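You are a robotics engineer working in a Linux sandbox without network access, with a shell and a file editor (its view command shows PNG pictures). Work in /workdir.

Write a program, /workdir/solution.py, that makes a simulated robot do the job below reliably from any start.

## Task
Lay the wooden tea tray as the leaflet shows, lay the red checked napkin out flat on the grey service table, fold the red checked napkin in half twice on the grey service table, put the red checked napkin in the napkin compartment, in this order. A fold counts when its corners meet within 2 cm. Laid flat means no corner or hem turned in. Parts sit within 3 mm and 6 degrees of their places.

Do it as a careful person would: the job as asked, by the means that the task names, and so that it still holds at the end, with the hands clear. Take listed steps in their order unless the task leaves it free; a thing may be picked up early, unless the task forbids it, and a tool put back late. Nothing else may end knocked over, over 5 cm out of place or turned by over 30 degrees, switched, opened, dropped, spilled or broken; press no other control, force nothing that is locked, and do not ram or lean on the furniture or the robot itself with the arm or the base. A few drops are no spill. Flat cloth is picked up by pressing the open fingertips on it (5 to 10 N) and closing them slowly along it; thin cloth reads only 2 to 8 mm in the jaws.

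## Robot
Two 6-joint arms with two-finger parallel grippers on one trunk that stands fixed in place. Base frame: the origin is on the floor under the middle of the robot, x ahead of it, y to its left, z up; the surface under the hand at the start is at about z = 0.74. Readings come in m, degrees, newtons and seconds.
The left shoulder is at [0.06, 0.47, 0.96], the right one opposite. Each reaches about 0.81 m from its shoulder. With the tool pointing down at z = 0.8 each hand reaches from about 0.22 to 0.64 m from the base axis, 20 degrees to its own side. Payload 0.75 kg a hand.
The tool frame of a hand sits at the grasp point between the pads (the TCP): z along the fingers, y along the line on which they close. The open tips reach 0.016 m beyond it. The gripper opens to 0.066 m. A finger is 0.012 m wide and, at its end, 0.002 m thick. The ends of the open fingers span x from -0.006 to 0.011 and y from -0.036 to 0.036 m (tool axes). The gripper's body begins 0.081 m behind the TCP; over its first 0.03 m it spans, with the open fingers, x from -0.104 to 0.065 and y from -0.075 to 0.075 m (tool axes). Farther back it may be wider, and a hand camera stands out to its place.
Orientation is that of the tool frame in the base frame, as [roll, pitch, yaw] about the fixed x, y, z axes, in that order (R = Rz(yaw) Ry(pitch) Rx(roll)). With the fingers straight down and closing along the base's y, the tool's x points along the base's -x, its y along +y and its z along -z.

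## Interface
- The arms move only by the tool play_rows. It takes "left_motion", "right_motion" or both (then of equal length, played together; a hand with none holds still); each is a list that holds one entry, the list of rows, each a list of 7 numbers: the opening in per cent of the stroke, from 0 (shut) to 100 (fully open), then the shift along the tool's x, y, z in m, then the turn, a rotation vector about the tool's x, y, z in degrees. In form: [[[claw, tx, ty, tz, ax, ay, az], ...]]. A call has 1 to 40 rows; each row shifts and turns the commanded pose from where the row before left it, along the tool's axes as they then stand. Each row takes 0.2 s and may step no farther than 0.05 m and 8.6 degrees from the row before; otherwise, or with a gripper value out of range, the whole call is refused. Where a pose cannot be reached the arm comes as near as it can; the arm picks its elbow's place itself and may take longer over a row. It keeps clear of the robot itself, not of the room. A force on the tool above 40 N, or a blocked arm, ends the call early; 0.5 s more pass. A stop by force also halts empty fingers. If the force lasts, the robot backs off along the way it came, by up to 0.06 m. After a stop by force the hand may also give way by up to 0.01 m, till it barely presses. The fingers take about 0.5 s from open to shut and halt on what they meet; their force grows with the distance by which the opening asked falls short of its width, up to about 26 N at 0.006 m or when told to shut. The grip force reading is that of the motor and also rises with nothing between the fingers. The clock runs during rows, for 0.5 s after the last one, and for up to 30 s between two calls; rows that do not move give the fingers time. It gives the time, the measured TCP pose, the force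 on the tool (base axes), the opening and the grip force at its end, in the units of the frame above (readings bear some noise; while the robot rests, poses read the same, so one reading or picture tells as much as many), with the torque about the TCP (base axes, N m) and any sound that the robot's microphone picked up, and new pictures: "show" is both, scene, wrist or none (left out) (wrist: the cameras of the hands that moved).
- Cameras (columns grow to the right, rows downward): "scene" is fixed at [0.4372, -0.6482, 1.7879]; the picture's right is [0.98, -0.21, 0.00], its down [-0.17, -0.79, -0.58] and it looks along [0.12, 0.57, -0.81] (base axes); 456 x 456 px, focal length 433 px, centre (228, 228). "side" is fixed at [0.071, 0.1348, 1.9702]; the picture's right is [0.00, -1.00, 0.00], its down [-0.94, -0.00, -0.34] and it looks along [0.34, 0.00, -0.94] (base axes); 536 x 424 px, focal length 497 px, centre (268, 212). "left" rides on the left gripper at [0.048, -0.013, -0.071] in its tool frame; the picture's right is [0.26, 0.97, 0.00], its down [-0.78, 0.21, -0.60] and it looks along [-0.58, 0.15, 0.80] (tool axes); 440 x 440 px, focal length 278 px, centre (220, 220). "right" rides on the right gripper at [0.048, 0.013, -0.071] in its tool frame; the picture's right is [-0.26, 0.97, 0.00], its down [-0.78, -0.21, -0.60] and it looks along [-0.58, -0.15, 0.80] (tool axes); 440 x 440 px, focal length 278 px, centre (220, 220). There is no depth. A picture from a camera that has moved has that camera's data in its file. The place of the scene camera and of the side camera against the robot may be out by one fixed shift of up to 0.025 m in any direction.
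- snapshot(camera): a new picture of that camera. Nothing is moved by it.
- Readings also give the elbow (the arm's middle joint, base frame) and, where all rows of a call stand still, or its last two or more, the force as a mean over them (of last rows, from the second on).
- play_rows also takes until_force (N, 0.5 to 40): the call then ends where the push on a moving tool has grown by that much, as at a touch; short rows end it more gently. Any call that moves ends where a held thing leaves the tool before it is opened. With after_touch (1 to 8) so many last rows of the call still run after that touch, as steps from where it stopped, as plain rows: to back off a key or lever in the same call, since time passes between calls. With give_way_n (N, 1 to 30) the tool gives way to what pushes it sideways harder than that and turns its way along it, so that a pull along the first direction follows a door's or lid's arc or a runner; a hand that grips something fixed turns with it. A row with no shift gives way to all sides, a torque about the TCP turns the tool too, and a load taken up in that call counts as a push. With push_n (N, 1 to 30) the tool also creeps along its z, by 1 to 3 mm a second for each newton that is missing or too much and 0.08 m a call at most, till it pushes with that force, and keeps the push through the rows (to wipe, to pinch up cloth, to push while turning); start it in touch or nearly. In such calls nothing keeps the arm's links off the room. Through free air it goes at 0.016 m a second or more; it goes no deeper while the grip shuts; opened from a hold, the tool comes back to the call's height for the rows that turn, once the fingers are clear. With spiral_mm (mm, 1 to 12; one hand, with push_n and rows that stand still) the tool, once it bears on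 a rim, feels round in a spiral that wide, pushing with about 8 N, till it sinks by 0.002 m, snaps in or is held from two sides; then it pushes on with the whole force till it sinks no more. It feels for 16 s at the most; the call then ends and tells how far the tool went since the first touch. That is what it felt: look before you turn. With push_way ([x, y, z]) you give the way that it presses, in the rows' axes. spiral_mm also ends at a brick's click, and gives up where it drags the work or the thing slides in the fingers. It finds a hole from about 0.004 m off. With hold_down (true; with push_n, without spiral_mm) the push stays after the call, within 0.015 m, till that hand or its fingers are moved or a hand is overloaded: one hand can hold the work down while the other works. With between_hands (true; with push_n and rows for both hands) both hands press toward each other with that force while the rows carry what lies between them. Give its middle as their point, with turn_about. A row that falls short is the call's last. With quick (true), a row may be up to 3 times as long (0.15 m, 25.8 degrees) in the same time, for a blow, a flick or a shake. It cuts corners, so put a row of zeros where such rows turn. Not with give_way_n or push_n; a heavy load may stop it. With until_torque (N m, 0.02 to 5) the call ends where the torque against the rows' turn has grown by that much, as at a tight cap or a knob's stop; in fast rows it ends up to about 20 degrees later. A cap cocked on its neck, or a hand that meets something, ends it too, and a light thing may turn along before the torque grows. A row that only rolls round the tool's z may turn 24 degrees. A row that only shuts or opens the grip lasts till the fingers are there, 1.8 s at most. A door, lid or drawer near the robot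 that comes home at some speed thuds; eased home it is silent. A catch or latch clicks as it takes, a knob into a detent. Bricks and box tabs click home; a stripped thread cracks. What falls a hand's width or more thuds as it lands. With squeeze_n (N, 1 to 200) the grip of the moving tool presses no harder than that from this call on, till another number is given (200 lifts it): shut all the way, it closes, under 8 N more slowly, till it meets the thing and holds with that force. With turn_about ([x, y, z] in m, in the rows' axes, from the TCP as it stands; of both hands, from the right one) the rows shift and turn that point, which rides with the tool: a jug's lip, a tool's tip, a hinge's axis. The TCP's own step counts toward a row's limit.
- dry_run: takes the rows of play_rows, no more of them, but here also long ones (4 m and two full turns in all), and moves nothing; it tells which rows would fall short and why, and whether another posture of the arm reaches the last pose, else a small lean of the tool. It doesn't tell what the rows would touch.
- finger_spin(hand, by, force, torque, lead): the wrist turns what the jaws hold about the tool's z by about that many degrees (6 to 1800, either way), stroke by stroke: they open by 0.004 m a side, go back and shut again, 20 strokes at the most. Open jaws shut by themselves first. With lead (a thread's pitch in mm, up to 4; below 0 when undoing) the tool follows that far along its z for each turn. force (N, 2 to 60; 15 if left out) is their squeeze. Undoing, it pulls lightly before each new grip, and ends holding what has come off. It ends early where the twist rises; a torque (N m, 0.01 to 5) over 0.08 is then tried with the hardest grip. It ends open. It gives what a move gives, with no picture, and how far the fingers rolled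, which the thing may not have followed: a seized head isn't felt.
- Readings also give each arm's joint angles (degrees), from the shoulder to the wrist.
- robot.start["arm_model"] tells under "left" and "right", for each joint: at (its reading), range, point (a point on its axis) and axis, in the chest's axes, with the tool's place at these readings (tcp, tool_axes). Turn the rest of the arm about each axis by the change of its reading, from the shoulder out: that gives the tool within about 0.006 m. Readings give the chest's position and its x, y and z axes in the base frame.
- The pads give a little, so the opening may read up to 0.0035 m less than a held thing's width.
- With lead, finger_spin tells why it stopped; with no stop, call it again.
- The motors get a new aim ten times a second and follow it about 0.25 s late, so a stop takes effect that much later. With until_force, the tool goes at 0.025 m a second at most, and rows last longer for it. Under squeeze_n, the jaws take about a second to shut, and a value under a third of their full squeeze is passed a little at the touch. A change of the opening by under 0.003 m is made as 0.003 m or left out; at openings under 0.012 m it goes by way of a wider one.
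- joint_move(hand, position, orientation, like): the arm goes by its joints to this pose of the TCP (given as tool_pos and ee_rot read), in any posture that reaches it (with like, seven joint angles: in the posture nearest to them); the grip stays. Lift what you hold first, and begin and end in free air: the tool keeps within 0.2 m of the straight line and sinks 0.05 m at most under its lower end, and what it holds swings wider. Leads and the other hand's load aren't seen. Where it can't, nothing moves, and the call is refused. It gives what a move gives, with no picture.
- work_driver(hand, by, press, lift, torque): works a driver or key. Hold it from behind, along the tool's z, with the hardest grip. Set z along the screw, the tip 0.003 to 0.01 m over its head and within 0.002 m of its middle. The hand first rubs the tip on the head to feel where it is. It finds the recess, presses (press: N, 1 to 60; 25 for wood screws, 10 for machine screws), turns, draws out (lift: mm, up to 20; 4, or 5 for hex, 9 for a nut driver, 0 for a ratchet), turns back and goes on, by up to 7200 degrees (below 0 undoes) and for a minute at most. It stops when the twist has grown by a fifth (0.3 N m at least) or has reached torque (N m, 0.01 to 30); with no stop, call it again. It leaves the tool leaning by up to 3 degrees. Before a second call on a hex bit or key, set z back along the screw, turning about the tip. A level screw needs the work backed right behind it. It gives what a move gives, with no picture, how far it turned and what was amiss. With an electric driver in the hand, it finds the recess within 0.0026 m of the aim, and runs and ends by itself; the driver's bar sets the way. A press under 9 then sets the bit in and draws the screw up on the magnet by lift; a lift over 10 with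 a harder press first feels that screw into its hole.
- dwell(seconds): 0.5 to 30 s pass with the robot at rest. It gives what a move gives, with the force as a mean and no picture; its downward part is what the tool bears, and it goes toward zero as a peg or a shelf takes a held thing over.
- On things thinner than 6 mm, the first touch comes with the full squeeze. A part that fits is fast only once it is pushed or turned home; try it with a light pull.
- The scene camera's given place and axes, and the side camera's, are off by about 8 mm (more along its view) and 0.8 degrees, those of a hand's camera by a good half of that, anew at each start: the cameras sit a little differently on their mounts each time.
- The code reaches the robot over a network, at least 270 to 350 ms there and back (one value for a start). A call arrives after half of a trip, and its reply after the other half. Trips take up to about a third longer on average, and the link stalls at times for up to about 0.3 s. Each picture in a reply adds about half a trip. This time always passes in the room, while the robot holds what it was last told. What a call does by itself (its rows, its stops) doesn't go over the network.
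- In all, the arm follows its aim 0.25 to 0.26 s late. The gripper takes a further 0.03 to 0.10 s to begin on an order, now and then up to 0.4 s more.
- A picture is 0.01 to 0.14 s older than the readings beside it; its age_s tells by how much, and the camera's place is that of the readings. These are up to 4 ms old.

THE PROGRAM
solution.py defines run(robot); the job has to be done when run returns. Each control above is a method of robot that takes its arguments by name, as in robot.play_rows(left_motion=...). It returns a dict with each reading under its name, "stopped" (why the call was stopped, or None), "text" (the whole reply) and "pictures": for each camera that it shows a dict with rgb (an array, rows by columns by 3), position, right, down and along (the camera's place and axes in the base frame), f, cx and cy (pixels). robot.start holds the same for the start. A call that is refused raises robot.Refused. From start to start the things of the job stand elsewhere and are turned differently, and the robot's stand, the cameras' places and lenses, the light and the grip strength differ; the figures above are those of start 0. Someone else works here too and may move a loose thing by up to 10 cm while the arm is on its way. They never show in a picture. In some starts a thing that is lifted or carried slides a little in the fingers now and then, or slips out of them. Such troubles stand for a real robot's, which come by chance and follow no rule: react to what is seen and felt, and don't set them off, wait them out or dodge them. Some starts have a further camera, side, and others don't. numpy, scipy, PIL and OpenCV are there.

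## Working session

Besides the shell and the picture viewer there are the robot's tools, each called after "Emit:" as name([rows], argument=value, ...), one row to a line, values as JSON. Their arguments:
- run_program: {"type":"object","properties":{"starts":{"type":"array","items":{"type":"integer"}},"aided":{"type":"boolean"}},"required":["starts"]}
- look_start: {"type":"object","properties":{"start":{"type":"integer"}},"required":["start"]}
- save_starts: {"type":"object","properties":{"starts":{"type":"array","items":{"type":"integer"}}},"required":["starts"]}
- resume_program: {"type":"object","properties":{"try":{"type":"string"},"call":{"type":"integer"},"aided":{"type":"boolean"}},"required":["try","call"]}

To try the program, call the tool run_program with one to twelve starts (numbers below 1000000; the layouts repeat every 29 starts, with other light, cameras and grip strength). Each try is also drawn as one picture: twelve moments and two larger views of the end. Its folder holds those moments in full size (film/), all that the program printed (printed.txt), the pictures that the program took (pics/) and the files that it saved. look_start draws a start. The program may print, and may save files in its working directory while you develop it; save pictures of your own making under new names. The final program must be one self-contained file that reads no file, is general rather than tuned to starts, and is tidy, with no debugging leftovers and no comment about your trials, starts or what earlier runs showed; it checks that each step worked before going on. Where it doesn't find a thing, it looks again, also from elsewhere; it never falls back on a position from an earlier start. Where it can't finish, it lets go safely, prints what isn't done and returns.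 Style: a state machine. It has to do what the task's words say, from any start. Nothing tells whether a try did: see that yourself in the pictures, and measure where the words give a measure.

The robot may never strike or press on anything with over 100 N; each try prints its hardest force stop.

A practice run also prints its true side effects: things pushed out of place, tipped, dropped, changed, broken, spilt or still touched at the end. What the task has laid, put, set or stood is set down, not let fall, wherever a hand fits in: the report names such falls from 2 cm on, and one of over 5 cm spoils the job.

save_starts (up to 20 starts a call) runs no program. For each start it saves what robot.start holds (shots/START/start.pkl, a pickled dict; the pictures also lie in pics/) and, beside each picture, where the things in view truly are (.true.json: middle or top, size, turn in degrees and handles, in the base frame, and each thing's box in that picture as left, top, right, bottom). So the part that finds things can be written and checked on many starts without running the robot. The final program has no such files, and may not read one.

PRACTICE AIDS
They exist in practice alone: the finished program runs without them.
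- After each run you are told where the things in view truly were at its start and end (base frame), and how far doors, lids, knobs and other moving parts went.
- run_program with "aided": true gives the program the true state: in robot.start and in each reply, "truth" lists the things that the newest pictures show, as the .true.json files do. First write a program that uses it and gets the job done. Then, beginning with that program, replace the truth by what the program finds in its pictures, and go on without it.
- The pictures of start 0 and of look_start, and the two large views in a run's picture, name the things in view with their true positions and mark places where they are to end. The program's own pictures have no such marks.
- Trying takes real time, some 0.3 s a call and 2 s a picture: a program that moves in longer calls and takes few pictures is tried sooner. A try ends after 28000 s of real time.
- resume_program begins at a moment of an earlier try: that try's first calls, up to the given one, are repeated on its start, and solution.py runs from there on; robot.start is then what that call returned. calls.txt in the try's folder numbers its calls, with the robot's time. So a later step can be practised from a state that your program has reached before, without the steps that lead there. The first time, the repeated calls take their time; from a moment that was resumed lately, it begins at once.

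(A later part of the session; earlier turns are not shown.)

View /workdir/view/a.png

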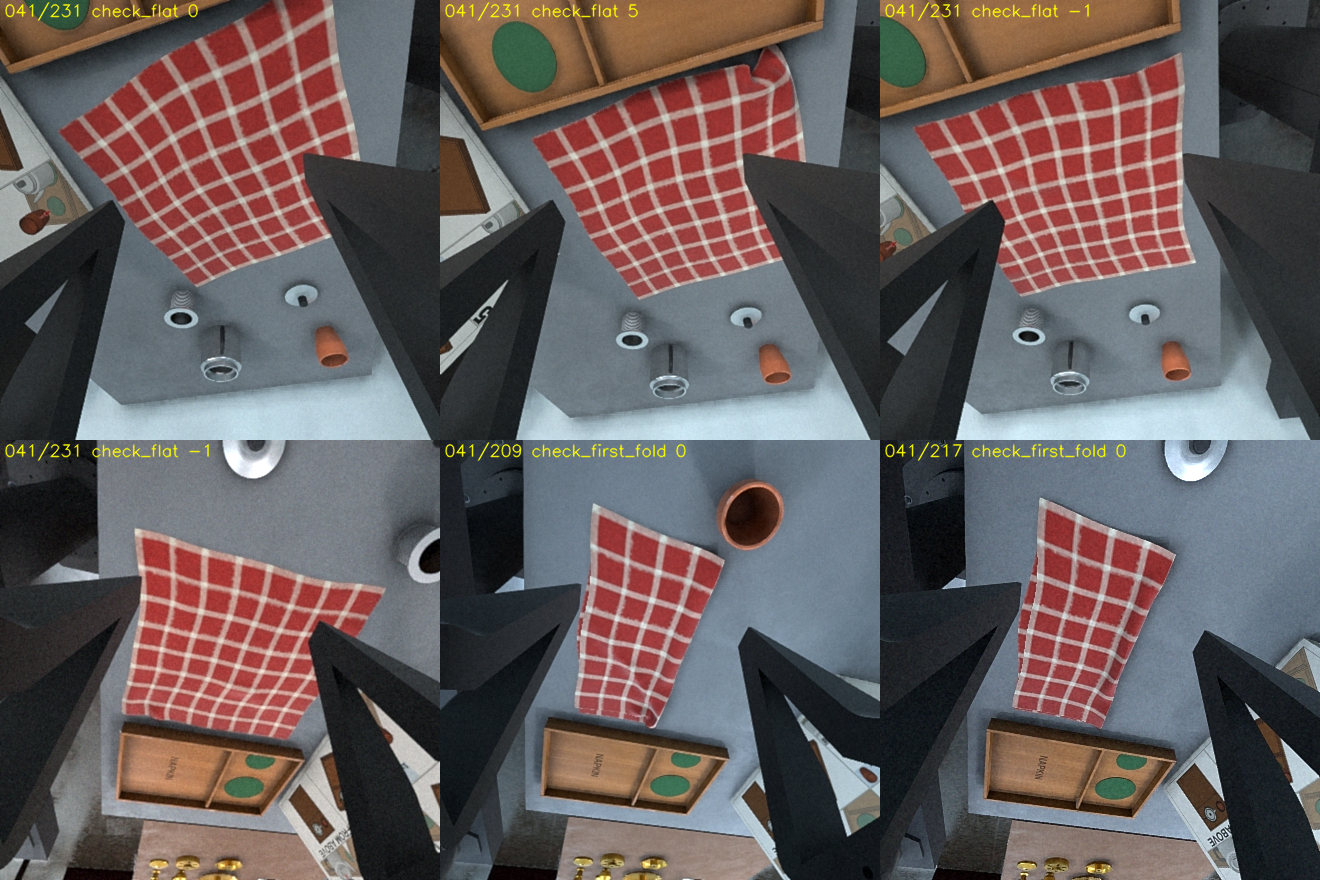

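```bash
cd /workdir/dev; wc -l src/*.py; cat src/l_folder.py; cat src/g_folding.py
```

```text
   100 src/a_base.py
   145 src/b_edges.py
    46 src/c_fingers.py
   201 src/d_arms.py
   113 src/e_tray.py
   130 src/f_napkin.py
    16 src/g_folding.py
   137 src/h_parts.py
   134 src/i_handling.py
   263 src/j_tea.py
   172 src/k_cloth.py
   298 src/l_folder.py
   243 src/y_job.py
  1998 total


# ---------------------------------------------------------------- the napkin

AHEAD, LEFTWARD = np.eye(3)[:2]
CORNER_SIGNS = np.array([[1, 1, 0], [-1, 1, 0], [-1, -1, 0], [1, -1, 0]])
FIRST_LAY = ((0.26, 0.165), (0.21, 0.145), (0.16, 0.128), (0.1, 0.09), (0.04, 0.037), (0.0, 0.012))
SECOND_LAY = ((0.232, 0.156), (0.19, 0.146), (0.15, 0.132), (0.11, 0.105), (0.07, 0.07), (0.035, 0.038), (0.0, 0.012))
SECOND_LAY_TILT = {"left": 0.015, "right": -0.01}    # so that the loose corners land before the crease does
SECOND_LAY_ROLL = {"left": -5, "right": -25}
SHOVEL_TILT = 30
WHEEL_BACK = 20     # turning too far and back again undoes the lag of the lowest layer


class Folder:
    """Lays the napkin out, folds it and stows it.

    Each fold is made by pinching the napkin at both ends of its middle line, lifting it till both halves hang
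    side by side, and drawing it down onto the table. The middle line runs along one edge of a pale stripe.
    """

    def __init__(self, rig, room):
        self.rig, self.room = rig, room
        self.near = self.spot

    @property
    def spot(self):
        """Where the napkin is laid out: beside the tray, and short of any tea things that still stand beyond."""
        wall = self.room.tray.p[1] + TRAY_HALF[1]
        halfway = [(wall + pose.p[1] - 0.035) / 2 for pose in self.room.parts.values() if pose.p[1] > wall + 0.3]
        return np.array([self.room.tray.p[0] - 0.02, max(min([max(wall + 0.19, 0.05)] + halfway), wall + 0.175), TABLE_Z])

    def through(self, *stations, **options):
        """Takes the hands through stations, each a pose by hand."""
        stopped = self.rig.follow({hand: [station[hand] for station in stations] for hand in stations[0]}, **options)
        print('  ! gap',round(1000*min(map(gap_between,stations)))) if len(stations[0])>1 and min(map(gap_between,stations))<.011 else 0  # DEV
        if stopped:
            raise Trouble(f"the hands were stopped: {stopped}")

    def survey(self):
        """Looks at the napkin with both hands' cameras, from more places till all of its rim has been seen."""
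        views, cloth = [], None
        for aside in ((0, 0), (0.07, 0), (-0.07, 0.02), (0.05, -0.06), (0, 0.15)):
            over = np.clip(self.near + [*aside, 0], [0.33, -0.05, 0], [0.5, 0.25, 1])
            if min(self.rig[hand].pose.p[2] for hand in HANDS) < TRAVEL_HEIGHT - 0.01:
                self.through({hand: self.rig[hand].pose.raised(max(TRAVEL_HEIGHT - self.rig[hand].pose.p[2], 0))
                              for hand in HANDS})
            self.through(Span(over, 90, 0.36, (0, 0)).poses(0.25), opening=FULL_OPENING, step=0.04, rest=1, show=True)
            views += self.rig.views.values()
            with suppress(Trouble):
                cloth = Cloth(views, self.near)
                self.near = cloth.centre
                if cloth.hidden.mean() < 0.01:
                    break
        if cloth is None:
            raise Trouble("the napkin is not in sight")
        DEV.seen(self,cloth,len(views))  # DEV
        return cloth

    def inspect(self, hand, point, z=TABLE_Z):
        """Looks at the folded napkin with one hand's camera, the other hand out of the way."""
        self.rig.park(OTHER[hand])
        views, cloth = [], None
        for roll in (0, 60, -60):
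            self.rig.travel(hand, best_viewpoint(self.rig[hand], self.room, at_height(point, z), 0.25, roll),
                            opening=FULL_OPENING, rest=1, show=True)
            views.append(self.rig.views[hand])
            with suppress(Trouble):
                cloth = Cloth(views, point, 0.2, z + 0.004)
                point = cloth.centre
                if cloth.hidden.mean() < 0.01:
                    break
        if cloth is None:
            raise Trouble("the napkin is not in sight")
        self.near = cloth.centre
        DEV.seen(self,cloth,len(views))  # DEV
        return cloth

    def lies_flat(self, cloth):
        """Whether the napkin lies open and smooth on its spot."""
        pose = cloth.pose
        return (cloth.area > 0.96 * NAPKIN_SIDE ** 2 and cloth.sides.min() > NAPKIN_SIDE - 0.009
                and norm(pose.p - self.spot) < 0.02 and abs(bearing(pose.R[:, 0])) < 5)

    def towing(self, hand, cloth):
        """The way along which a finger of this hand takes a corner on its side to where it belongs.

        Cloth follows a pull and buckles under a push, so it is the corner that has to go more outwards.
        """
        start, goal, options = cloth.pose, Pose(self.spot), []
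        for index in (0, 1) if hand == "left" else (3, 2):
            signs = CORNER_SIGNS[index]
            corner = signs * NAPKIN_SIDE / 2
            slack = start.inverse()(at_height(cloth.corners[index], TABLE_Z)) - corner
            pull = (goal(corner) - start(corner + slack)) @ start.R @ signs
            options += [(pull - 0.5 * sum(inset), corner - signs * [*inset, 0], slack, signs)
                        for inset in product(np.arange(0.03, 0.17, 0.02), (0.026, 0.05, 0.075))]
        for (_, place, slack, signs), lean in product(sorted(options, key=lambda option: -option[0]), (0, 10, -10, 20, -20, 30)):
            points = [Pose(start.p + share * (goal.p - start.p), spin(bearing(start.R[:, 0]) * (1 - share)))
                      (place + (1 - share) * slack + 0.001 * share * signs) for share in (0, 0.33, 0.67, 1)]
            path = [standing_on(point, hand_axes(hand, point, lean)) for point in points]
            if at_ease(hand, path[0].raised(0.04), *path) and not any(self.room.rise(*hand_balls(pose, 0.016)) for pose in path):
                print('   drag',hand,mm(place[:2]),lean,'by',mm((points[-1]-points[0])[:2]))  # DEV
                return path
        raise Trouble(f"the {hand} hand can't get at the napkin")

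    def square_up(self, cloth):
        """Draws the open napkin to its spot, and smooth, under a fingertip of each hand."""
        paths = {hand: self.towing(hand, cloth) for hand in HANDS}
        self.through(*[{hand: paths[hand][0].raised(height) for hand in HANDS} for height in (0.14, 0.05)],
                     opening=0.016, step=0.04)
        pressed = press_down(self.rig, {hand: paths[hand][0] for hand in HANDS}, 3)
        sunk = {hand: self.rig[hand].pose.p[2] - paths[hand][0].p[2] - 0.004 for hand in HANDS}
        self.through(*[{hand: paths[hand][k].raised(sunk[hand]) for hand in HANDS} for k in (1, 2, 3)],
                     step=0.008, rest=1, **pressed)
        self.through(*[{hand: paths[hand][-1].raised(height) for hand in HANDS} for height in (0.02, 0.14)], step=0.02)
        self.near = self.spot

    def look_at_ends(self, span, opening, bands, side, hemless=None):
        """Hovers over both ends of a span. Gives for each the point where the middle line meets the edge,
        and the breadth of the lower layer that lies bare there; the line runs on one `side` of its stripe."""
        rig = self.rig
        self.through(span.poses(0.12), span.poses(0.055), opening=opening, rest=1, show=True)
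        found, views = {}, dict(rig.views)
        for hand in HANDS:
            end, outward, pictures = span.end(hand), span.outward(hand), [views[hand]]
            for aside in (0.025, -0.025, None):
                try:
                    reach, strip = Cloth(pictures, end, 0.1, hem=0.02 * (hand != hemless)).edge(end, outward, 0.018)
                    break
                except Trouble:
                    if aside is None:
                        raise
                    rig.go(hand, span.pose(hand, 0.08).shifted(aside * outward), rest=1, show=True)
                    pictures.append(rig.views[hand])
            if abs(reach - 0.01) > 0.035:
                raise Trouble("the napkin is not where it was")
            edge = end + reach * outward
            offset = max((stripe_beside(view, edge, -outward, bands[hand](strip)) for view in pictures),
                         key=lambda stripe: stripe[1])[0]
            found[hand] = edge + offset * np.cross(UP, -outward) + STRIPE_WIDTH / 2 * side, strip
            print('   end',hand,'reach %.1f strip %.1f offset %.1f'%(reach*1000,strip*1000,offset*1000),len(pictures))  # DEV
        return found

    def pinch(self, span, pressed, even=lambda: True):
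        """Shuts the pressed hands and, if the pinches are sound, lifts them a little; gives the span that they hold."""
        rig = self.rig
        before={h:toe_of(rig[h]) for h in HANDS}  # DEV
        gather(rig, HANDS, pressed)
        print('   shut w',*[round(rig[h].opening*1e4) for h in HANDS],'drift',*['%.1f'%(1000*(toe_of(rig[h])-before[h])@heading(span.bearing+90)) for h in HANDS])  # DEV
        if min(rig[hand].opening for hand in HANDS) < 0.0011 or not even():
            spread(rig, HANDS, pressed)
            raise Trouble("a pinch hasn't taken the napkin as it should")
        span = span.through(*(toe_of(rig[hand]) for hand in HANDS))
        self.through(span.poses(0.03), opening=0.0, step=0.01, rest=1)
        self.check_hold(HANDS)
        return span

    def check_hold(self, hands):
        if min(self.rig[hand].opening for hand in hands) < THINNEST_HOLD:
            raise Trouble("the napkin has slipped out of the fingers")

    def release(self, poses, way):
        self.rig.grip(poses, 0.022, 1)
        self.through(*[{hand: pose.shifted(ahead * way + up * UP) for hand, pose in poses.items()}
                       for ahead, up in ((0.012, 0.006), (0.03, 0.025), (0.02, 0.13))], step=0.015)

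    def fold_once(self, cloth):
        """Lays the near half on the far half, with the crease on the far side."""
        rig, pose, opening = self.rig, cloth.pose, 0.045
        span, near = Span(pose.p, bearing(pose.R[:, 1]), NAPKIN_SIDE - 0.03, (0, 8)), -pose.R[:, 0]
        self.through(span.poses(0.2), opening=opening, step=0.045)
        ends = self.look_at_ends(span, opening, {"left": lambda _: (0.01, 0.018), "right": lambda _: (0.004, 0.016)},
                                 near, hemless="right")
        span = span.through(*(ends[hand][0] - 0.012 * span.outward(hand) for hand in HANDS))
        pressed = land(rig, {hand: span.upright(hand) for hand in HANDS}, 6, near,
                       lambda hand: (toe_of(rig[hand]) - span.end(hand)) @ near, {"left": 0.0025, "right": 0.0025})
        span = self.pinch(span, pressed)
        end = replace(span, centre=np.array([max(self.spot[0] - 0.008, 0.44), 0.06, 0]), bearing=90, leans=(2, 20))
        stations = [replace(end, centre=end.centre - back * AHEAD).poses(height) for back, height in FIRST_LAY]
        self.through(replace(span, leans=(4, 18)).poses(0.17), step=0.025)
        self.through({hand: pose.raised(0.012) for hand, pose in stations[0].items()}, stations[0], step=0.025, rest=1)
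        self.through(*stations[1:], step=0.02, rest=1)
        self.release(stations[-1], AHEAD)
        self.near = at_height(end.centre - 0.075 * AHEAD, TABLE_Z)

    def pinch_across(self, cloth, choosy):
        """Pinches the once folded napkin at the middle of its crease and of its open side."""
        rig, pose, opening = self.rig, cloth.pose, 0.05
        far, left = pose.R[:, 0], pose.R[:, 1]
        span = Span(pose.p - 0.003 * far, bearing(far), 0.15, (0, 20), (True, False)).leaning()
        self.through({"left": span.pose("left", 0.16).shifted(np.array([0.02, 0.08, 0])),
                      "right": span.pose("right", 0.16).shifted(-0.06 * LEFTWARD)}, opening=opening, step=0.04)
        ends = self.look_at_ends(span, opening, {"left": lambda _: (0.012, 0.026),
                                                 "right": lambda strip: (strip + 0.011, strip + 0.02)}, left)
        (crease, _), (edge, strip) = ends.values()
        span = span.through(crease - 0.017 * far, edge + (np.clip(strip, 0.01, 0.018) - 0.0025) * far - 0.001 * left).leaning()
        rig.grip(["left"], 0.044, 1)

        def miss(hand):
            if hand == "right":
                return (toe_of(rig[hand]) - span.end(hand)) @ left
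            offset = stripe_beside(rig.look(hand), toe_of(rig[hand]), -far, (0.022, 0.034))[0]
            return offset - STRIPE_WIDTH / 2 + 0.0015

        def even():
            """The left hand has drawn in as much cloth from either side."""
            view, point = rig.look("left"), toe_of(rig["left"])
            stripes = [aside - stripe_beside(view, point + aside * left, -far, (0.012, 0.024), 0.016)[0] for aside in (0.024, -0.03)]
            print('   stripes',mm(stripes))  # DEV
            return not choosy or np.allclose(stripes, (0.0183, -0.0258), atol=0.005)

        pressed = land(rig, {hand: span.upright(hand) for hand in HANDS}, 6, left, miss, {"left": 0.0012, "right": 0.003})
        print('   balanced %.1f %.1f'%(1000*miss('left'),1000*miss('right')),'along',*['%.1f'%(1000*(toe_of(rig[h])-span.end(h))@far) for h in HANDS],span.leans)  # DEV
        return self.pinch(span, pressed, even)

    def fold_again(self, cloth, choosy):
        """Folds the halves together and lays them down with the spine towards the robot, the crease to the left."""
        span = self.pinch_across(cloth, choosy)
        end = replace(span, centre=np.array([np.clip(self.spot[0] - 0.048, 0.32, 0.335), 0.07, 0]), bearing=90,
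                      length=span.length + 0.002)
        swing = level(end.centre + 0.225 * AHEAD - span.centre)
        self.through(*[replace(span, centre=span.centre + share * swing, length=span.length + 0.002 * share,
                               bearing=span.bearing + share * (90 - span.bearing)).poses(0.18)
                       for share in (0, 0.25, 0.5, 0.75)], step=0.025)
        stations = [{hand: replace(end, centre=end.centre + back * AHEAD)
                     .pose(hand, height + SECOND_LAY_TILT[hand] * min(back / 0.11, 1), SECOND_LAY_ROLL[hand] * min(0.5 + k / 8, 1))
                     for hand in HANDS} for k, (back, height) in enumerate(SECOND_LAY)]
        self.through({hand: pose.raised(0.016) for hand, pose in stations[0].items()}, stations[0], step=0.025, rest=2)
        self.through(*stations[1:], step=0.045, rest=1)
        print('   held w',*[round(self.rig[h].opening*1e4) for h in HANDS])  # DEV
        self.release(stations[-1], -AHEAD)
        self.through({hand: stations[-1][hand].shifted(np.array([0.03, side * 0.12, 0.2]))
                      for hand, side in zip(HANDS, (1, -1))}, step=0.045)
        self.near = at_height(end.centre + 0.075 * AHEAD, TABLE_Z)

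    def wheel(self, cloth, turning):
        """Turns the folded napkin on the table under two pressed fingers, and brings it in line with its compartment."""
        rig, start = self.rig, cloth.centre + 0.003 * UP
        end = at_height(self.room.tray(COMPARTMENT + [0, 0.33, 0]), start[2])
        angles = np.r_[np.linspace(0, turning + WHEEL_BACK, 7), turning + WHEEL_BACK / 2, turning]
        for forward in (-90, 180, 0, 90):
            path = [reaching("left", start + min(k / 6, 1) * (end - start), facing(forward + angle, 0))
                    for k, angle in enumerate(angles)]
            if np.ptp([joints_of("left", pose)[5] for pose in path]) < 150 and at_ease("left", *path):
                break
        rig.park("right")
        rig.travel("left", path[0].raised(0.04), opening=0.062, rest=1)
        pressed = press_down(rig, {"left": path[0]}, 7)
        balance(rig, ["left"], pressed)
        sunk = rig["left"].pose.p[2] - path[0].p[2] - 0.004
        self.through(*[{"left": pose.raised(sunk)} for pose in path[1:]], step=0.012, rest=1, **pressed)
        rig.go("left", path[-1].raised(0.02), path[-1].raised(0.15), step=0.02)
        self.near = end

    def take_spine(self, cloth):
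        """The left hand holds the napkin down while a finger of the right one pushes its spine up into the jaws."""
        rig, arm, opening = self.rig, self.rig["right"], 0.034
        inward = heading(cloth.yaw + 90)
        reaches = [cloth.edge(cloth.centre + along * heading(cloth.yaw), -inward, 0.012)[0] for along in (-0.045, 0, 0.045)]
        spine, forward = cloth.centre - reaches[1] * inward, cloth.yaw + np.degrees((reaches[0] - reaches[2]) / 0.09)
        inward, axes = heading(forward + 90), turn(SHOVEL_TILT * heading(forward)) @ facing(forward, 0)
        finger = TIP - [0, opening / 2, 0]
        start = Pose(spine - 0.012 * inward - axes @ finger, axes)
        hold = max((standing_on(spine + 0.125 * inward + 0.004 * UP, facing(*option))
                    for option in product((90, -90), sorted(range(-24, 25, 4), key=abs))),
                   key=lambda pose: (at_ease("left", pose),
                                     min(gap_between({"left": pose, "right": start.shifted(0.03 * inward)}), 0.02)))
        print('   shovel',at_ease('right',start),'gap',round(1000*gap_between({'left':hold,'right':start.shifted(.03*inward)})),'fw %.0f'%forward,np.round(hold.R[:,2],2),np.round(hold.R[:,0],2))  # DEV
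        rig.travel("right", start.raised(0.06).shifted(-0.02 * inward), opening=opening)
        rig.travel("left", hold.raised(0.04), opening=0.05, rest=1)
        rig.grip(["left"], 0.05, 1, hold_down=True, **press_down(rig, {"left": hold}, 5))
        rig.settle({"right": start.raised(0.012)}, within=0.002, tries=2)
        rig.go("right", start.raised(-0.003), step=0.005, rest=1)
        pressed = {"push_n": 2, "push_way": (-axes[2]).tolist()}
        rig.grip(["right"], opening, 2, **pressed)
        stroke = arm.pose.R.T @ inward * ((spine - arm.pose(finger)) @ inward + 0.017)
        rig.play({"right": 6 * [[still(opening)[0], *stroke / 6, 0, 0, 0]] + [still(opening)]}, **pressed)
        print('   in',np.round(1000*(arm.pose(finger)-spine),1))  # DEV
        gather(rig, ["right"], pressed, -axes[:, 1])
        rig.go("left", hold.raised(0.02), hold.raised(0.15).shifted(0.05 * inward), step=0.02)
        point = at_height(arm.pose(TIP) - 0.008 * inward, TABLE_Z + 0.02)
        self.through({"right": reaching("right", point, facing(forward, 0))}, opening=0.0, step=0.008, rest=1)
        print('   spine w',round(arm.opening*1e4))  # DEV
        self.check_hold(["right"])

    def draw_in(self):
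        """Draws the napkin by its spine over the tray's rim and lays it in the compartment."""
        tray = self.room.tray
        axes, inward = facing(bearing(tray.R[:, 0]), 0), tray.R[:, 1]
        stations = [{"right": reaching("right", tray(COMPARTMENT + [0.008, across, height - TRAY_FLOOR]), axes)}
                    for across, height in ((0.18, 0.06), (0.08, 0.06), (0.01, 0.036), (-0.058, 0.018))]
        if DEV.trace: [(DEV.say(self,f'stow{k}'),self.through(st,step=.025)) for k,st in enumerate(stations)]; DEV.say(self,'stow4'); stations=stations[-1:]  # DEV
        self.through(*stations, step=0.025, rest=1)
        self.check_hold(["right"])
        self.rig.grip(["right"], 0.022, 2)
        self.through(*[{"right": stations[-1]["right"].shifted(up * UP - 0.018 * inward)} for up in (0.022, 0.12)], step=0.012)
        self.near = tray(COMPARTMENT)


# ---------------------------------------------------------------- hands on the table

def facing(forward, lean):
    """Tool axes with the camera behind, the fingers leaning forward, and the jaws closing across that."""
    return spin(forward) @ turn([0, -lean, 0]) @ DOWN


def toe(axes):
    """The point between the finger ends that meets the table first, in the tool frame."""
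    return TIP - [0.005 * np.clip(axes[2, 0] / 0.1, -1, 1), 0, 0]


def standing_on(point, axes):
    return Pose(point - axes @ toe(axes), axes)
```

```bash
cd /workdir/dev; cat src/k_cloth.py; cat src/y_job.py
```

```text
# ---------------------------------------------------------------- pressing and pinching cloth

THINNEST_HOLD = 0.0007


def platform_gap(pose):
    centres, radii = hand_balls(pose, 0.0)
    beyond = np.maximum(centres[:, [0, 2]] - [PLATFORM_FRONT, PLATFORM_TOP], 0)
    return np.min(np.linalg.norm(beyond, axis=1) - radii)


def at_ease(hand, *poses):
    """Whether the arm takes these poses well inside its reach, and clear of the robot's platform."""
    return all(within_reach(hand, pose) and np.all(joints_of(hand, pose)[[2, 4]] > (33, 22))
               and platform_gap(pose) > 0.01 for pose in poses)


def gap_between(poses):
    """How near the two hands and forearms come to each other."""
    balls = []
    for hand in HANDS:
        waist, elevation = joints_of(hand, poses[hand])[:2]
        elbow = SHOULDERS[hand] + UPPER_ARM * (spin(waist) @ turn([0, -elevation, 0]))[:, 0]
        centres, radii = hand_balls(poses[hand], 0.024)
        balls.append((np.r_[centres, np.linspace(centres[len(HAND_BALLS) - 1], elbow, 8)], np.r_[radii, 8 * [0.035]]))
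    (left, left_radii), (right, right_radii) = balls
    return np.min(np.linalg.norm(left[:, None] - right, axis=2) - left_radii[:, None] - right_radii)


def reaching(hand, point, axes):
    """The finger ends at a point, with the hand tipped from these axes no more than the arm's reach demands."""
    hinge = np.cross(unit(level(point - SHOULDERS[hand])), UP)
    poses = [Pose(point - tipped @ TIP, tipped)
             for tipped in (turn(hinge * angle) @ axes for angle in sorted(range(-60, 61, 2), key=abs))]
    return next((pose for pose in poses if within_reach(hand, pose)), poses[0])


@dataclass
class Span:
    """Both hands on one line over the table, the left one ahead along its bearing, the jaws closing across it."""
    centre: np.ndarray
    bearing: float
    length: float
    leans: tuple
    cameras_inward: tuple = (False, False)

    def outward(self, hand):
        return heading(self.bearing) * (1 if hand == "left" else -1)

    def end(self, hand, height=0.0):
        return at_height(self.centre + self.length / 2 * self.outward(hand), TABLE_Z + height)

    def through(self, left, right):
        return replace(self, centre=(left + right) / 2, bearing=bearing(left - right), length=norm(level(left - right)))

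    def upright(self, hand, height=0.0):
        """A hand's pose at its end of the line, with both fingertips equally high."""
        index, outward = HANDS.index(hand), self.outward(hand)
        lean = self.leans[index]
        return standing_on(self.end(hand, height), facing(bearing(outward), -lean) if self.cameras_inward[index]
                           else facing(bearing(-outward), lean))

    def pose(self, hand, height, roll=0.0):
        """The same, rolled about the line as nearly by the given angle as the arm allows."""
        def allowed(pose):
            joints = joints_of(hand, pose)
            return within_reach(hand, pose) and platform_gap(pose) > 0.014 and joints[4] > 24 and abs(joints[5]) < 150

        upright = self.upright(hand, height)
        rolled = [upright.turned(turn(angle * heading(self.bearing)), self.end(hand, height))
                  for angle in sorted(range(-60, 61), key=lambda angle: abs(angle - roll))]
        return next(chain(filter(allowed, rolled), (pose for pose in rolled if within_reach(hand, pose))), upright)

    def poses(self, height):
        return {hand: self.pose(hand, height) for hand in HANDS}

    def leaning(self):
        """The same span with the least leans that keep the hands in reach and apart."""
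        for leans in sorted(product(range(-20, 21, 2), range(8, 45, 2)), key=lambda pair: np.hypot(pair[0] - 4, pair[1])):
            tried = replace(self, leans=leans)
            poses = {hand: tried.upright(hand) for hand in HANDS}
            if all(at_ease(hand, pose, pose.raised(0.055)) for hand, pose in poses.items()) and gap_between(poses) > 0.014:
                return tried
        raise Trouble("the hands can't both get at the napkin")


def toe_of(arm):
    return arm.pose(toe(arm.pose.R))


def fingertip_heights(arm):
    return toe_of(arm)[2] + arm.pose.R[2, 1] * arm.opening * np.array([-0.5, 0.5])


def finger_slope(arm):
    return np.degrees(arm.pose.R[2, 1])


def press_down(rig, goals, push):
    """Sets the fingertips on the cloth; gives the options that keep them pressed on it."""
    rig.settle({hand: goal.raised(0.014) for hand, goal in goals.items()}, within=0.0015, tries=2)
    paths = {}
    for hand, goal in goals.items():
        outward = unit(level(goal.p - SHOULDERS[hand]))
        braced = goal.turned(turn(0.8 * np.cross(UP, outward)), goal(TIP))
        paths[hand] = [goal.raised(0.006), braced.shifted(-0.003 * outward - 0.004 * UP)]
    rig.follow(paths, step=0.005, rest=1)
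    pressed = {"push_n": push, "push_way": unit(sum(-goal.R[2] for goal in goals.values())).tolist()}
    rig.play({hand: 3 * [still(rig[hand].claw)] for hand in goals}, **pressed)
    return pressed


def land(rig, goals, push, across, miss, allowed):
    """Presses the hands down, and again a little aside, till each misses its line by no more than is allowed."""
    aims = dict(goals)
    for tries_left in (3, 2, 1, 0):
        pressed = press_down(rig, aims, push)
        misses = {hand: miss(hand) for hand in goals}
        print('   land',*['%.1f'%(1000*m) for m in misses.values()])  # DEV
        if not tries_left or all(abs(misses[hand]) < allowed[hand] for hand in goals):
            break
        aims = {hand: aims[hand].shifted(-0.7 * np.clip(misses[hand], -0.005, 0.005) * across) for hand in goals}
        rig.follow({hand: [rig[hand].pose.raised(0.014)] for hand in goals}, step=0.01)
    balance(rig, goals, pressed)
    return pressed


def rock(rig, angles, pressed):
    rows = {}
    for hand, angle in angles.items():
        axes, rest = rig[hand].pose.R, still(rig[hand].claw)
        roll = axes.T @ unit(np.cross(axes[:, 1], UP)) * angle
        rows[hand] = [[rest[0], *(toe(axes) - turn(roll) @ toe(axes)), *roll], rest, rest]
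    rig.play(rows, **pressed)


def balance(rig, hands, pressed):
    """Rocks the pressed hands onto one fingertip and then the other, and levels them so that both bear."""
    heights = {hand: [] for hand in hands}
    for finger, slope in enumerate((1.8, -1.8)):
        rock(rig, {hand: slope - finger_slope(rig[hand]) for hand in hands}, pressed)
        for hand in hands:
            heights[hand].append(fingertip_heights(rig[hand])[finger])
    level_at = {hand: np.clip(np.degrees(np.diff(heights[hand])[0] / rig[hand].opening), -1.3, 1.3) for hand in hands}
    for attempt in range(3):
        errors = {hand: level_at[hand] - finger_slope(rig[hand]) for hand in hands}
        if max(map(abs, errors.values())) < 0.15:
            break
        rock(rig, {hand: (error + 0.15 * np.sign(error) * (attempt == 0 or error < 0)) * (abs(error) >= 0.15)
                   for hand, error in errors.items()}, pressed)


def gather(rig, hands, pressed, pinned=np.zeros(3)):
    """Shuts the pressed fingers slowly; the finger on the `pinned` side, if one is given, stays where it is."""
    rows = {}
    for hand in hands:
        widths, toward = np.r_[np.linspace(rig[hand].claw, 0.0125, 8), 0.004, 0.004], rig[hand].pose.R.T @ pinned
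        rows[hand] = [[100 * after / FULL_OPENING * (after > 0.01), *toward * (before - after) / 2, 0, 0, 0]
                      for before, after in zip(widths, widths[1:])]
        rig[hand].direction[1] = -1
    rig.play(rows, **pressed)
    if max(rig[hand].opening for hand in hands) > 0.0055:
        rig.grip(hands, 0.0, 2, **pressed)


def spread(rig, hands, pressed):
    """Undoes a pinch: the fingers open on the cloth, drawing it flat again, and are lifted off."""
    rig.grip(hands, 0.014, 1, **pressed)
    rig.grip(hands, 0.06, 7, **pressed)
    rig.follow({hand: [rig[hand].pose.raised(height) for height in (0.02, 0.12)] for hand in hands}, step=0.015)


# ---------------------------------------------------------------- the job as a state machine

HOME = {"left": Pose(np.array([0.33, 0.40, 1.08]), turn([0, 15, 0]) @ DOWN),
        "right": Pose(np.array([0.30, -0.33, 1.05]), turn([0, 12, 0]) @ DOWN)}
TRAY_VIEWS = {"right": [(0.28, 0, 60), (0.22, 20, 20), (0.22, 0, -25), (0.28, 0, -70)],
              "left": [(0.36, 35, -60), (0.42, 20, 0), (0.34, 35, 60), (0.30, 40, 125)]}
TRAY_SEARCH = ((0.45, -0.25), (0.45, -0.45), (0.45, -0.05))


def survey_tray(rig):
    """Finds the tray, and with it the true places of the hand cameras and the arms' joint offsets."""
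    survey, mounts = Survey(rig), {hand: [] for hand in HANDS}

    def sight(hand, near, span):
        arm = rig[hand]
        mounts[hand].append(locate_camera(rig.views[hand].picture, arm.given_mount, FULL_OPENING))
        arm.mount = max(mounts[hand], key=lambda found: found[1])[0]
        view = arm.view(rig.views[hand].picture)
        fit = fit_tray(view, spot_tray(view, near, span))
        if fit.support > 0.8 and fit.seen > 0.3:
            survey.note(hand, view, fit, 0 if survey.marks else survey.new_mark(fit.pose))
            survey.calibrate()

    rig.follow({hand: [HOME[hand]] for hand in HANDS}, opening=FULL_OPENING, step=0.04, rest=1, show=True)
    sight("right", at_height(TRAY_SEARCH[0], TABLE_Z), 0.25)
    for spot in TRAY_SEARCH:
        if not survey.marks:
            rig.travel("right", viewpoint(rig["right"], at_height(spot, TABLE_Z), 0.34), rest=1, show=True)
            sight("right", at_height(spot, TABLE_Z), 0.25)
    if not survey.marks:
        raise Trouble("the tray is not in sight")
    for hand, views in TRAY_VIEWS.items():
        for distance, lean, roll in views:
            pose = viewpoint(rig[hand], survey.marks[0]([0.05, 0, 0.01]), distance, lean, roll)
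            if pose:
                rig.travel(hand, pose, rest=1, show=True)
                sight(hand, survey.marks[0].p, 0.08)
        rig.go(hand, rig[hand].pose.raised(0.04), PARKED[hand], step=0.04)
    if min(sum(seen[0] == hand for seen in survey.sightings) for hand in HANDS) < 2:
        raise Trouble("too few clear pictures of the tray")
    return survey


class Job:
    """Each state is a method that does one step, checks it, and names the state that follows."""

    def __init__(self, robot):
        self.rig = Rig(robot)
        self.waiter = self.folder = self.cloth = None
        self.corrections, self.steps_done, self.turn_due = Counter(), 0, 0.0

    @property
    def part(self):
        return next((part for part in (POT, INFUSER, FILLED_POT, LID, CUP) if part not in self.waiter.laid), None)

    def find_tray(self):
        self.waiter = Waiter(survey_tray(self.rig))
        self.folder = Folder(self.rig, self.waiter.room)
        self.rig.robot.note(cal={h:(self.rig[h].offsets,self.rig[h].shift,self.rig[h].mount.p,self.rig[h].mount.R) for h in HANDS},tray=(self.waiter.room.tray.p,self.waiter.room.tray.R))  # DEV
        return "find_parts"

    def find_parts(self):
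        self.rig.robot.tag='survey parts'  # DEV
        missing = self.waiter.search(part for part in PARTS if part not in self.waiter.laid)
        if self.cloth is None:
            return "free_parts"
        if self.part in missing:
            raise Trouble(f"the {self.part.name} is not in sight")
        return "next_part"

    def free_parts(self):
        """A napkin that lies against one of the tea things, or may be hiding one, is drawn aside first."""
        self.cloth, found = self.folder.survey(), self.waiter.room.parts
        print('  gaps',*['%.0f'%(1000*self.cloth.gap_to(pose.p)) for pose in self.waiter.room.parts.values()])  # DEV
        in_the_way = len(found) < len(PARTS) or any(self.cloth.gap_to(pose.p) < 0.024 for pose in found.values())
        return "lay_flat" if in_the_way else "next_part"

    def next_part(self):
        if self.part is None:
            return "recalibrate"
        if self.part is FILLED_POT:
            parts = self.waiter.room.parts
            parts[FILLED_POT] = parts.pop(POT, None) or parts[FILLED_POT]
            parts.pop(INFUSER, None)
            return "check_part"
        if self.part not in self.waiter.room.parts:
            return "find_parts"
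        near_right = norm(level(self.waiter.room.parts[self.part].p - SHOULDERS["right"])) < 0.64
        return "place_part" if near_right else "hand_over"

    def hand_over(self):
        self.rig.park("right")
        self.waiter.hand_over(self.part)
        return "place_part"

    def place_part(self):
        self.rig.park("left")
        self.waiter.move("right", self.part, self.waiter.place_of(self.part), precise=True)
        return "check_part"

    def check_part(self):
        part = self.part
        if part in (INFUSER, LID):
            miss = 0.0 if self.waiter.is_seated(part) else np.inf
        else:
            miss = self.waiter.miss_of(part)
        if miss < min(0.45 + 0.05 * self.corrections[part], 1.0):
            self.waiter.laid.append(part)
            return "next_part"
        self.corrections[part] += 1
        if self.corrections[part] > 12 or (part is FILLED_POT and miss == np.inf):
            raise Trouble(f"the {part.name} won't come into its place")
        return "nudge_pot" if part is FILLED_POT or (part is POT and miss < 3.5) else "next_part"

    def nudge_pot(self):
        self.waiter.nudge_pot(self.part)
        return "check_part"

    def recalibrate(self):
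        """Both cameras have now seen the same things in the middle of the table, which ties the arms together."""
        self.steps_done = 1
        survey, room = self.waiter.survey, self.waiter.room
        since = survey.marks[0].inverse() @ room.tray
        room.tray = survey.calibrate() @ since
        self.rig.robot.note(cal2={h:(self.rig[h].offsets,self.rig[h].shift,self.rig[h].mount.p,self.rig[h].mount.R) for h in HANDS},tray2=(room.tray.p,room.tray.R))  # DEV
        return "check_flat"

    def check_flat(self):
        self.cloth = self.folder.survey()
        if not self.folder.lies_flat(self.cloth) and self.corrections["flat"] < 4:
            self.corrections["flat"] += 1
            return "lay_flat"
        del self.corrections["flat"]
        if self.part:
            return "find_parts"
        if self.cloth.area < 0.9 * NAPKIN_SIDE ** 2:
            raise Trouble("the napkin doesn't lie flat")
        self.steps_done = 2
        return "fold_once"

    def lay_flat(self):
        self.folder.square_up(self.cloth)
        return "check_flat"

    def fold_once(self):
        self.folder.fold_once(self.cloth)
        return "check_first_fold"

    def check_first_fold(self):
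        self.cloth = self.folder.survey()
        if self.cloth.area > 0.85 * NAPKIN_SIDE ** 2:
            return "check_flat"
        if not self.cloth.is_folded(1):
            raise Trouble("the napkin doesn't lie folded in half")
        return "fold_again"

    def fold_again(self):
        self.corrections["second fold"] += 1
        self.folder.fold_again(self.cloth, choosy=self.corrections["second fold"] <= 1)
        return "check_second_fold"

    def check_second_fold(self):
        self.cloth = self.folder.inspect("left", self.folder.near)
        if self.cloth.is_folded(1):
            return "check_first_fold"
        if not self.cloth.is_folded(2):
            raise Trouble("the napkin doesn't lie folded twice")
        self.steps_done, self.turn_due = 3, 90 - self.cloth.yaw
        self.rig.park("left")
        self.waiter.follow_tray(self.waiter.look_at("right", self.waiter.room.tray([0.03, 0, 0.01]), 0.28))
        return "turn_napkin"

    def turn_napkin(self):
        self.corrections["turn"] += 1
        self.folder.wheel(self.cloth, self.turn_due)
        return "check_turn"

    def check_turn(self):
        """The spine is to face the tray. The outline repeats every quarter turn, and the napkin may have lagged."""
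        self.cloth = self.folder.inspect("right", self.folder.near)
        likely = self.turn_due / 3
        self.turn_due = likely + wrap(-self.cloth.yaw - likely, 90)
        return "turn_napkin" if abs(self.turn_due) > 12 and self.corrections["turn"] < 4 else "take_napkin"

    def take_napkin(self):
        self.folder.take_spine(self.cloth)
        return "stow_napkin"

    def stow_napkin(self):
        self.folder.draw_in()
        return "check_napkin"

    def check_napkin(self):
        self.cloth = self.folder.inspect("right", self.folder.near, TABLE_Z + TRAY_FLOOR)
        print('  in box',mm((self.cloth.centre-self.waiter.room.tray(COMPARTMENT))[:2]),'tray',mm((self.rig.robot.truth['wooden tea tray']['centre']-self.waiter.room.tray.p)[:2]) if 'wooden tea tray' in self.rig.robot.truth else '')  # DEV
        beyond = np.abs(self.waiter.room.tray.inverse()(self.cloth.rim) - COMPARTMENT)[:, :2] - COMPARTMENT_HALF
        print('  beyond',mm(beyond.max(0)),'folded',self.cloth.is_folded(2))  # DEV
        if beyond.min(0)[1] > 0:
            return "check_turn"
        if beyond.max() > 0.02 or not self.cloth.is_folded(2):
            raise Trouble("the napkin doesn't lie folded in its compartment")
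        self.steps_done = 4
        return "finish"

    def finish(self):
        for hand in HANDS:
            self.rig.park(hand)
        return "done"

    def let_go(self):
        """Opens both hands where they are and lifts them clear."""
        for hand in HANDS:
            arm = self.rig[hand]
            if arm.pose.p[2] < TRAVEL_HEIGHT:
                self.rig.grip([hand], min(max(arm.claw, arm.opening + 0.016), FULL_OPENING), 2)
                self.rig.go(hand, Pose(at_height(arm.pose.p, TRAVEL_HEIGHT), arm.pose.R), step=0.015)


AFTER_TROUBLE = {"find_parts": "check_part", "hand_over": "find_parts", "place_part": "find_parts",
                 "nudge_pot": "check_part", "lay_flat": "check_flat", "fold_once": "check_first_fold",
                 "fold_again": "check_first_fold", "turn_napkin": "check_turn", "take_napkin": "check_turn",
                 "stow_napkin": "check_napkin"}
STEPS = ("lay the tea tray", "lay the napkin out flat", "fold the napkin twice", "put the napkin in its compartment")


def run(robot):
    job, state, troubles = Job(robot), "find_tray", Counter()
    state=DEV.begin(job)  # DEV
    while state != "done":
        state=DEV.enter(job,state)  # DEV
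        try:
            state = getattr(job, state)()
        except (Trouble, robot.Refused) as trouble:
            print(f"{state}: {trouble}")
            job.let_go()
            troubles[state] += 1
            if troubles[state] > (2 if state.startswith("check") else 5):
                state = "done" if state == "finish" else "finish"
            else:
                state = AFTER_TROUBLE.get(state, state)
    print("Not done: " + "; ".join(STEPS[job.steps_done:]) if job.steps_done < len(STEPS) else "Done.")
```

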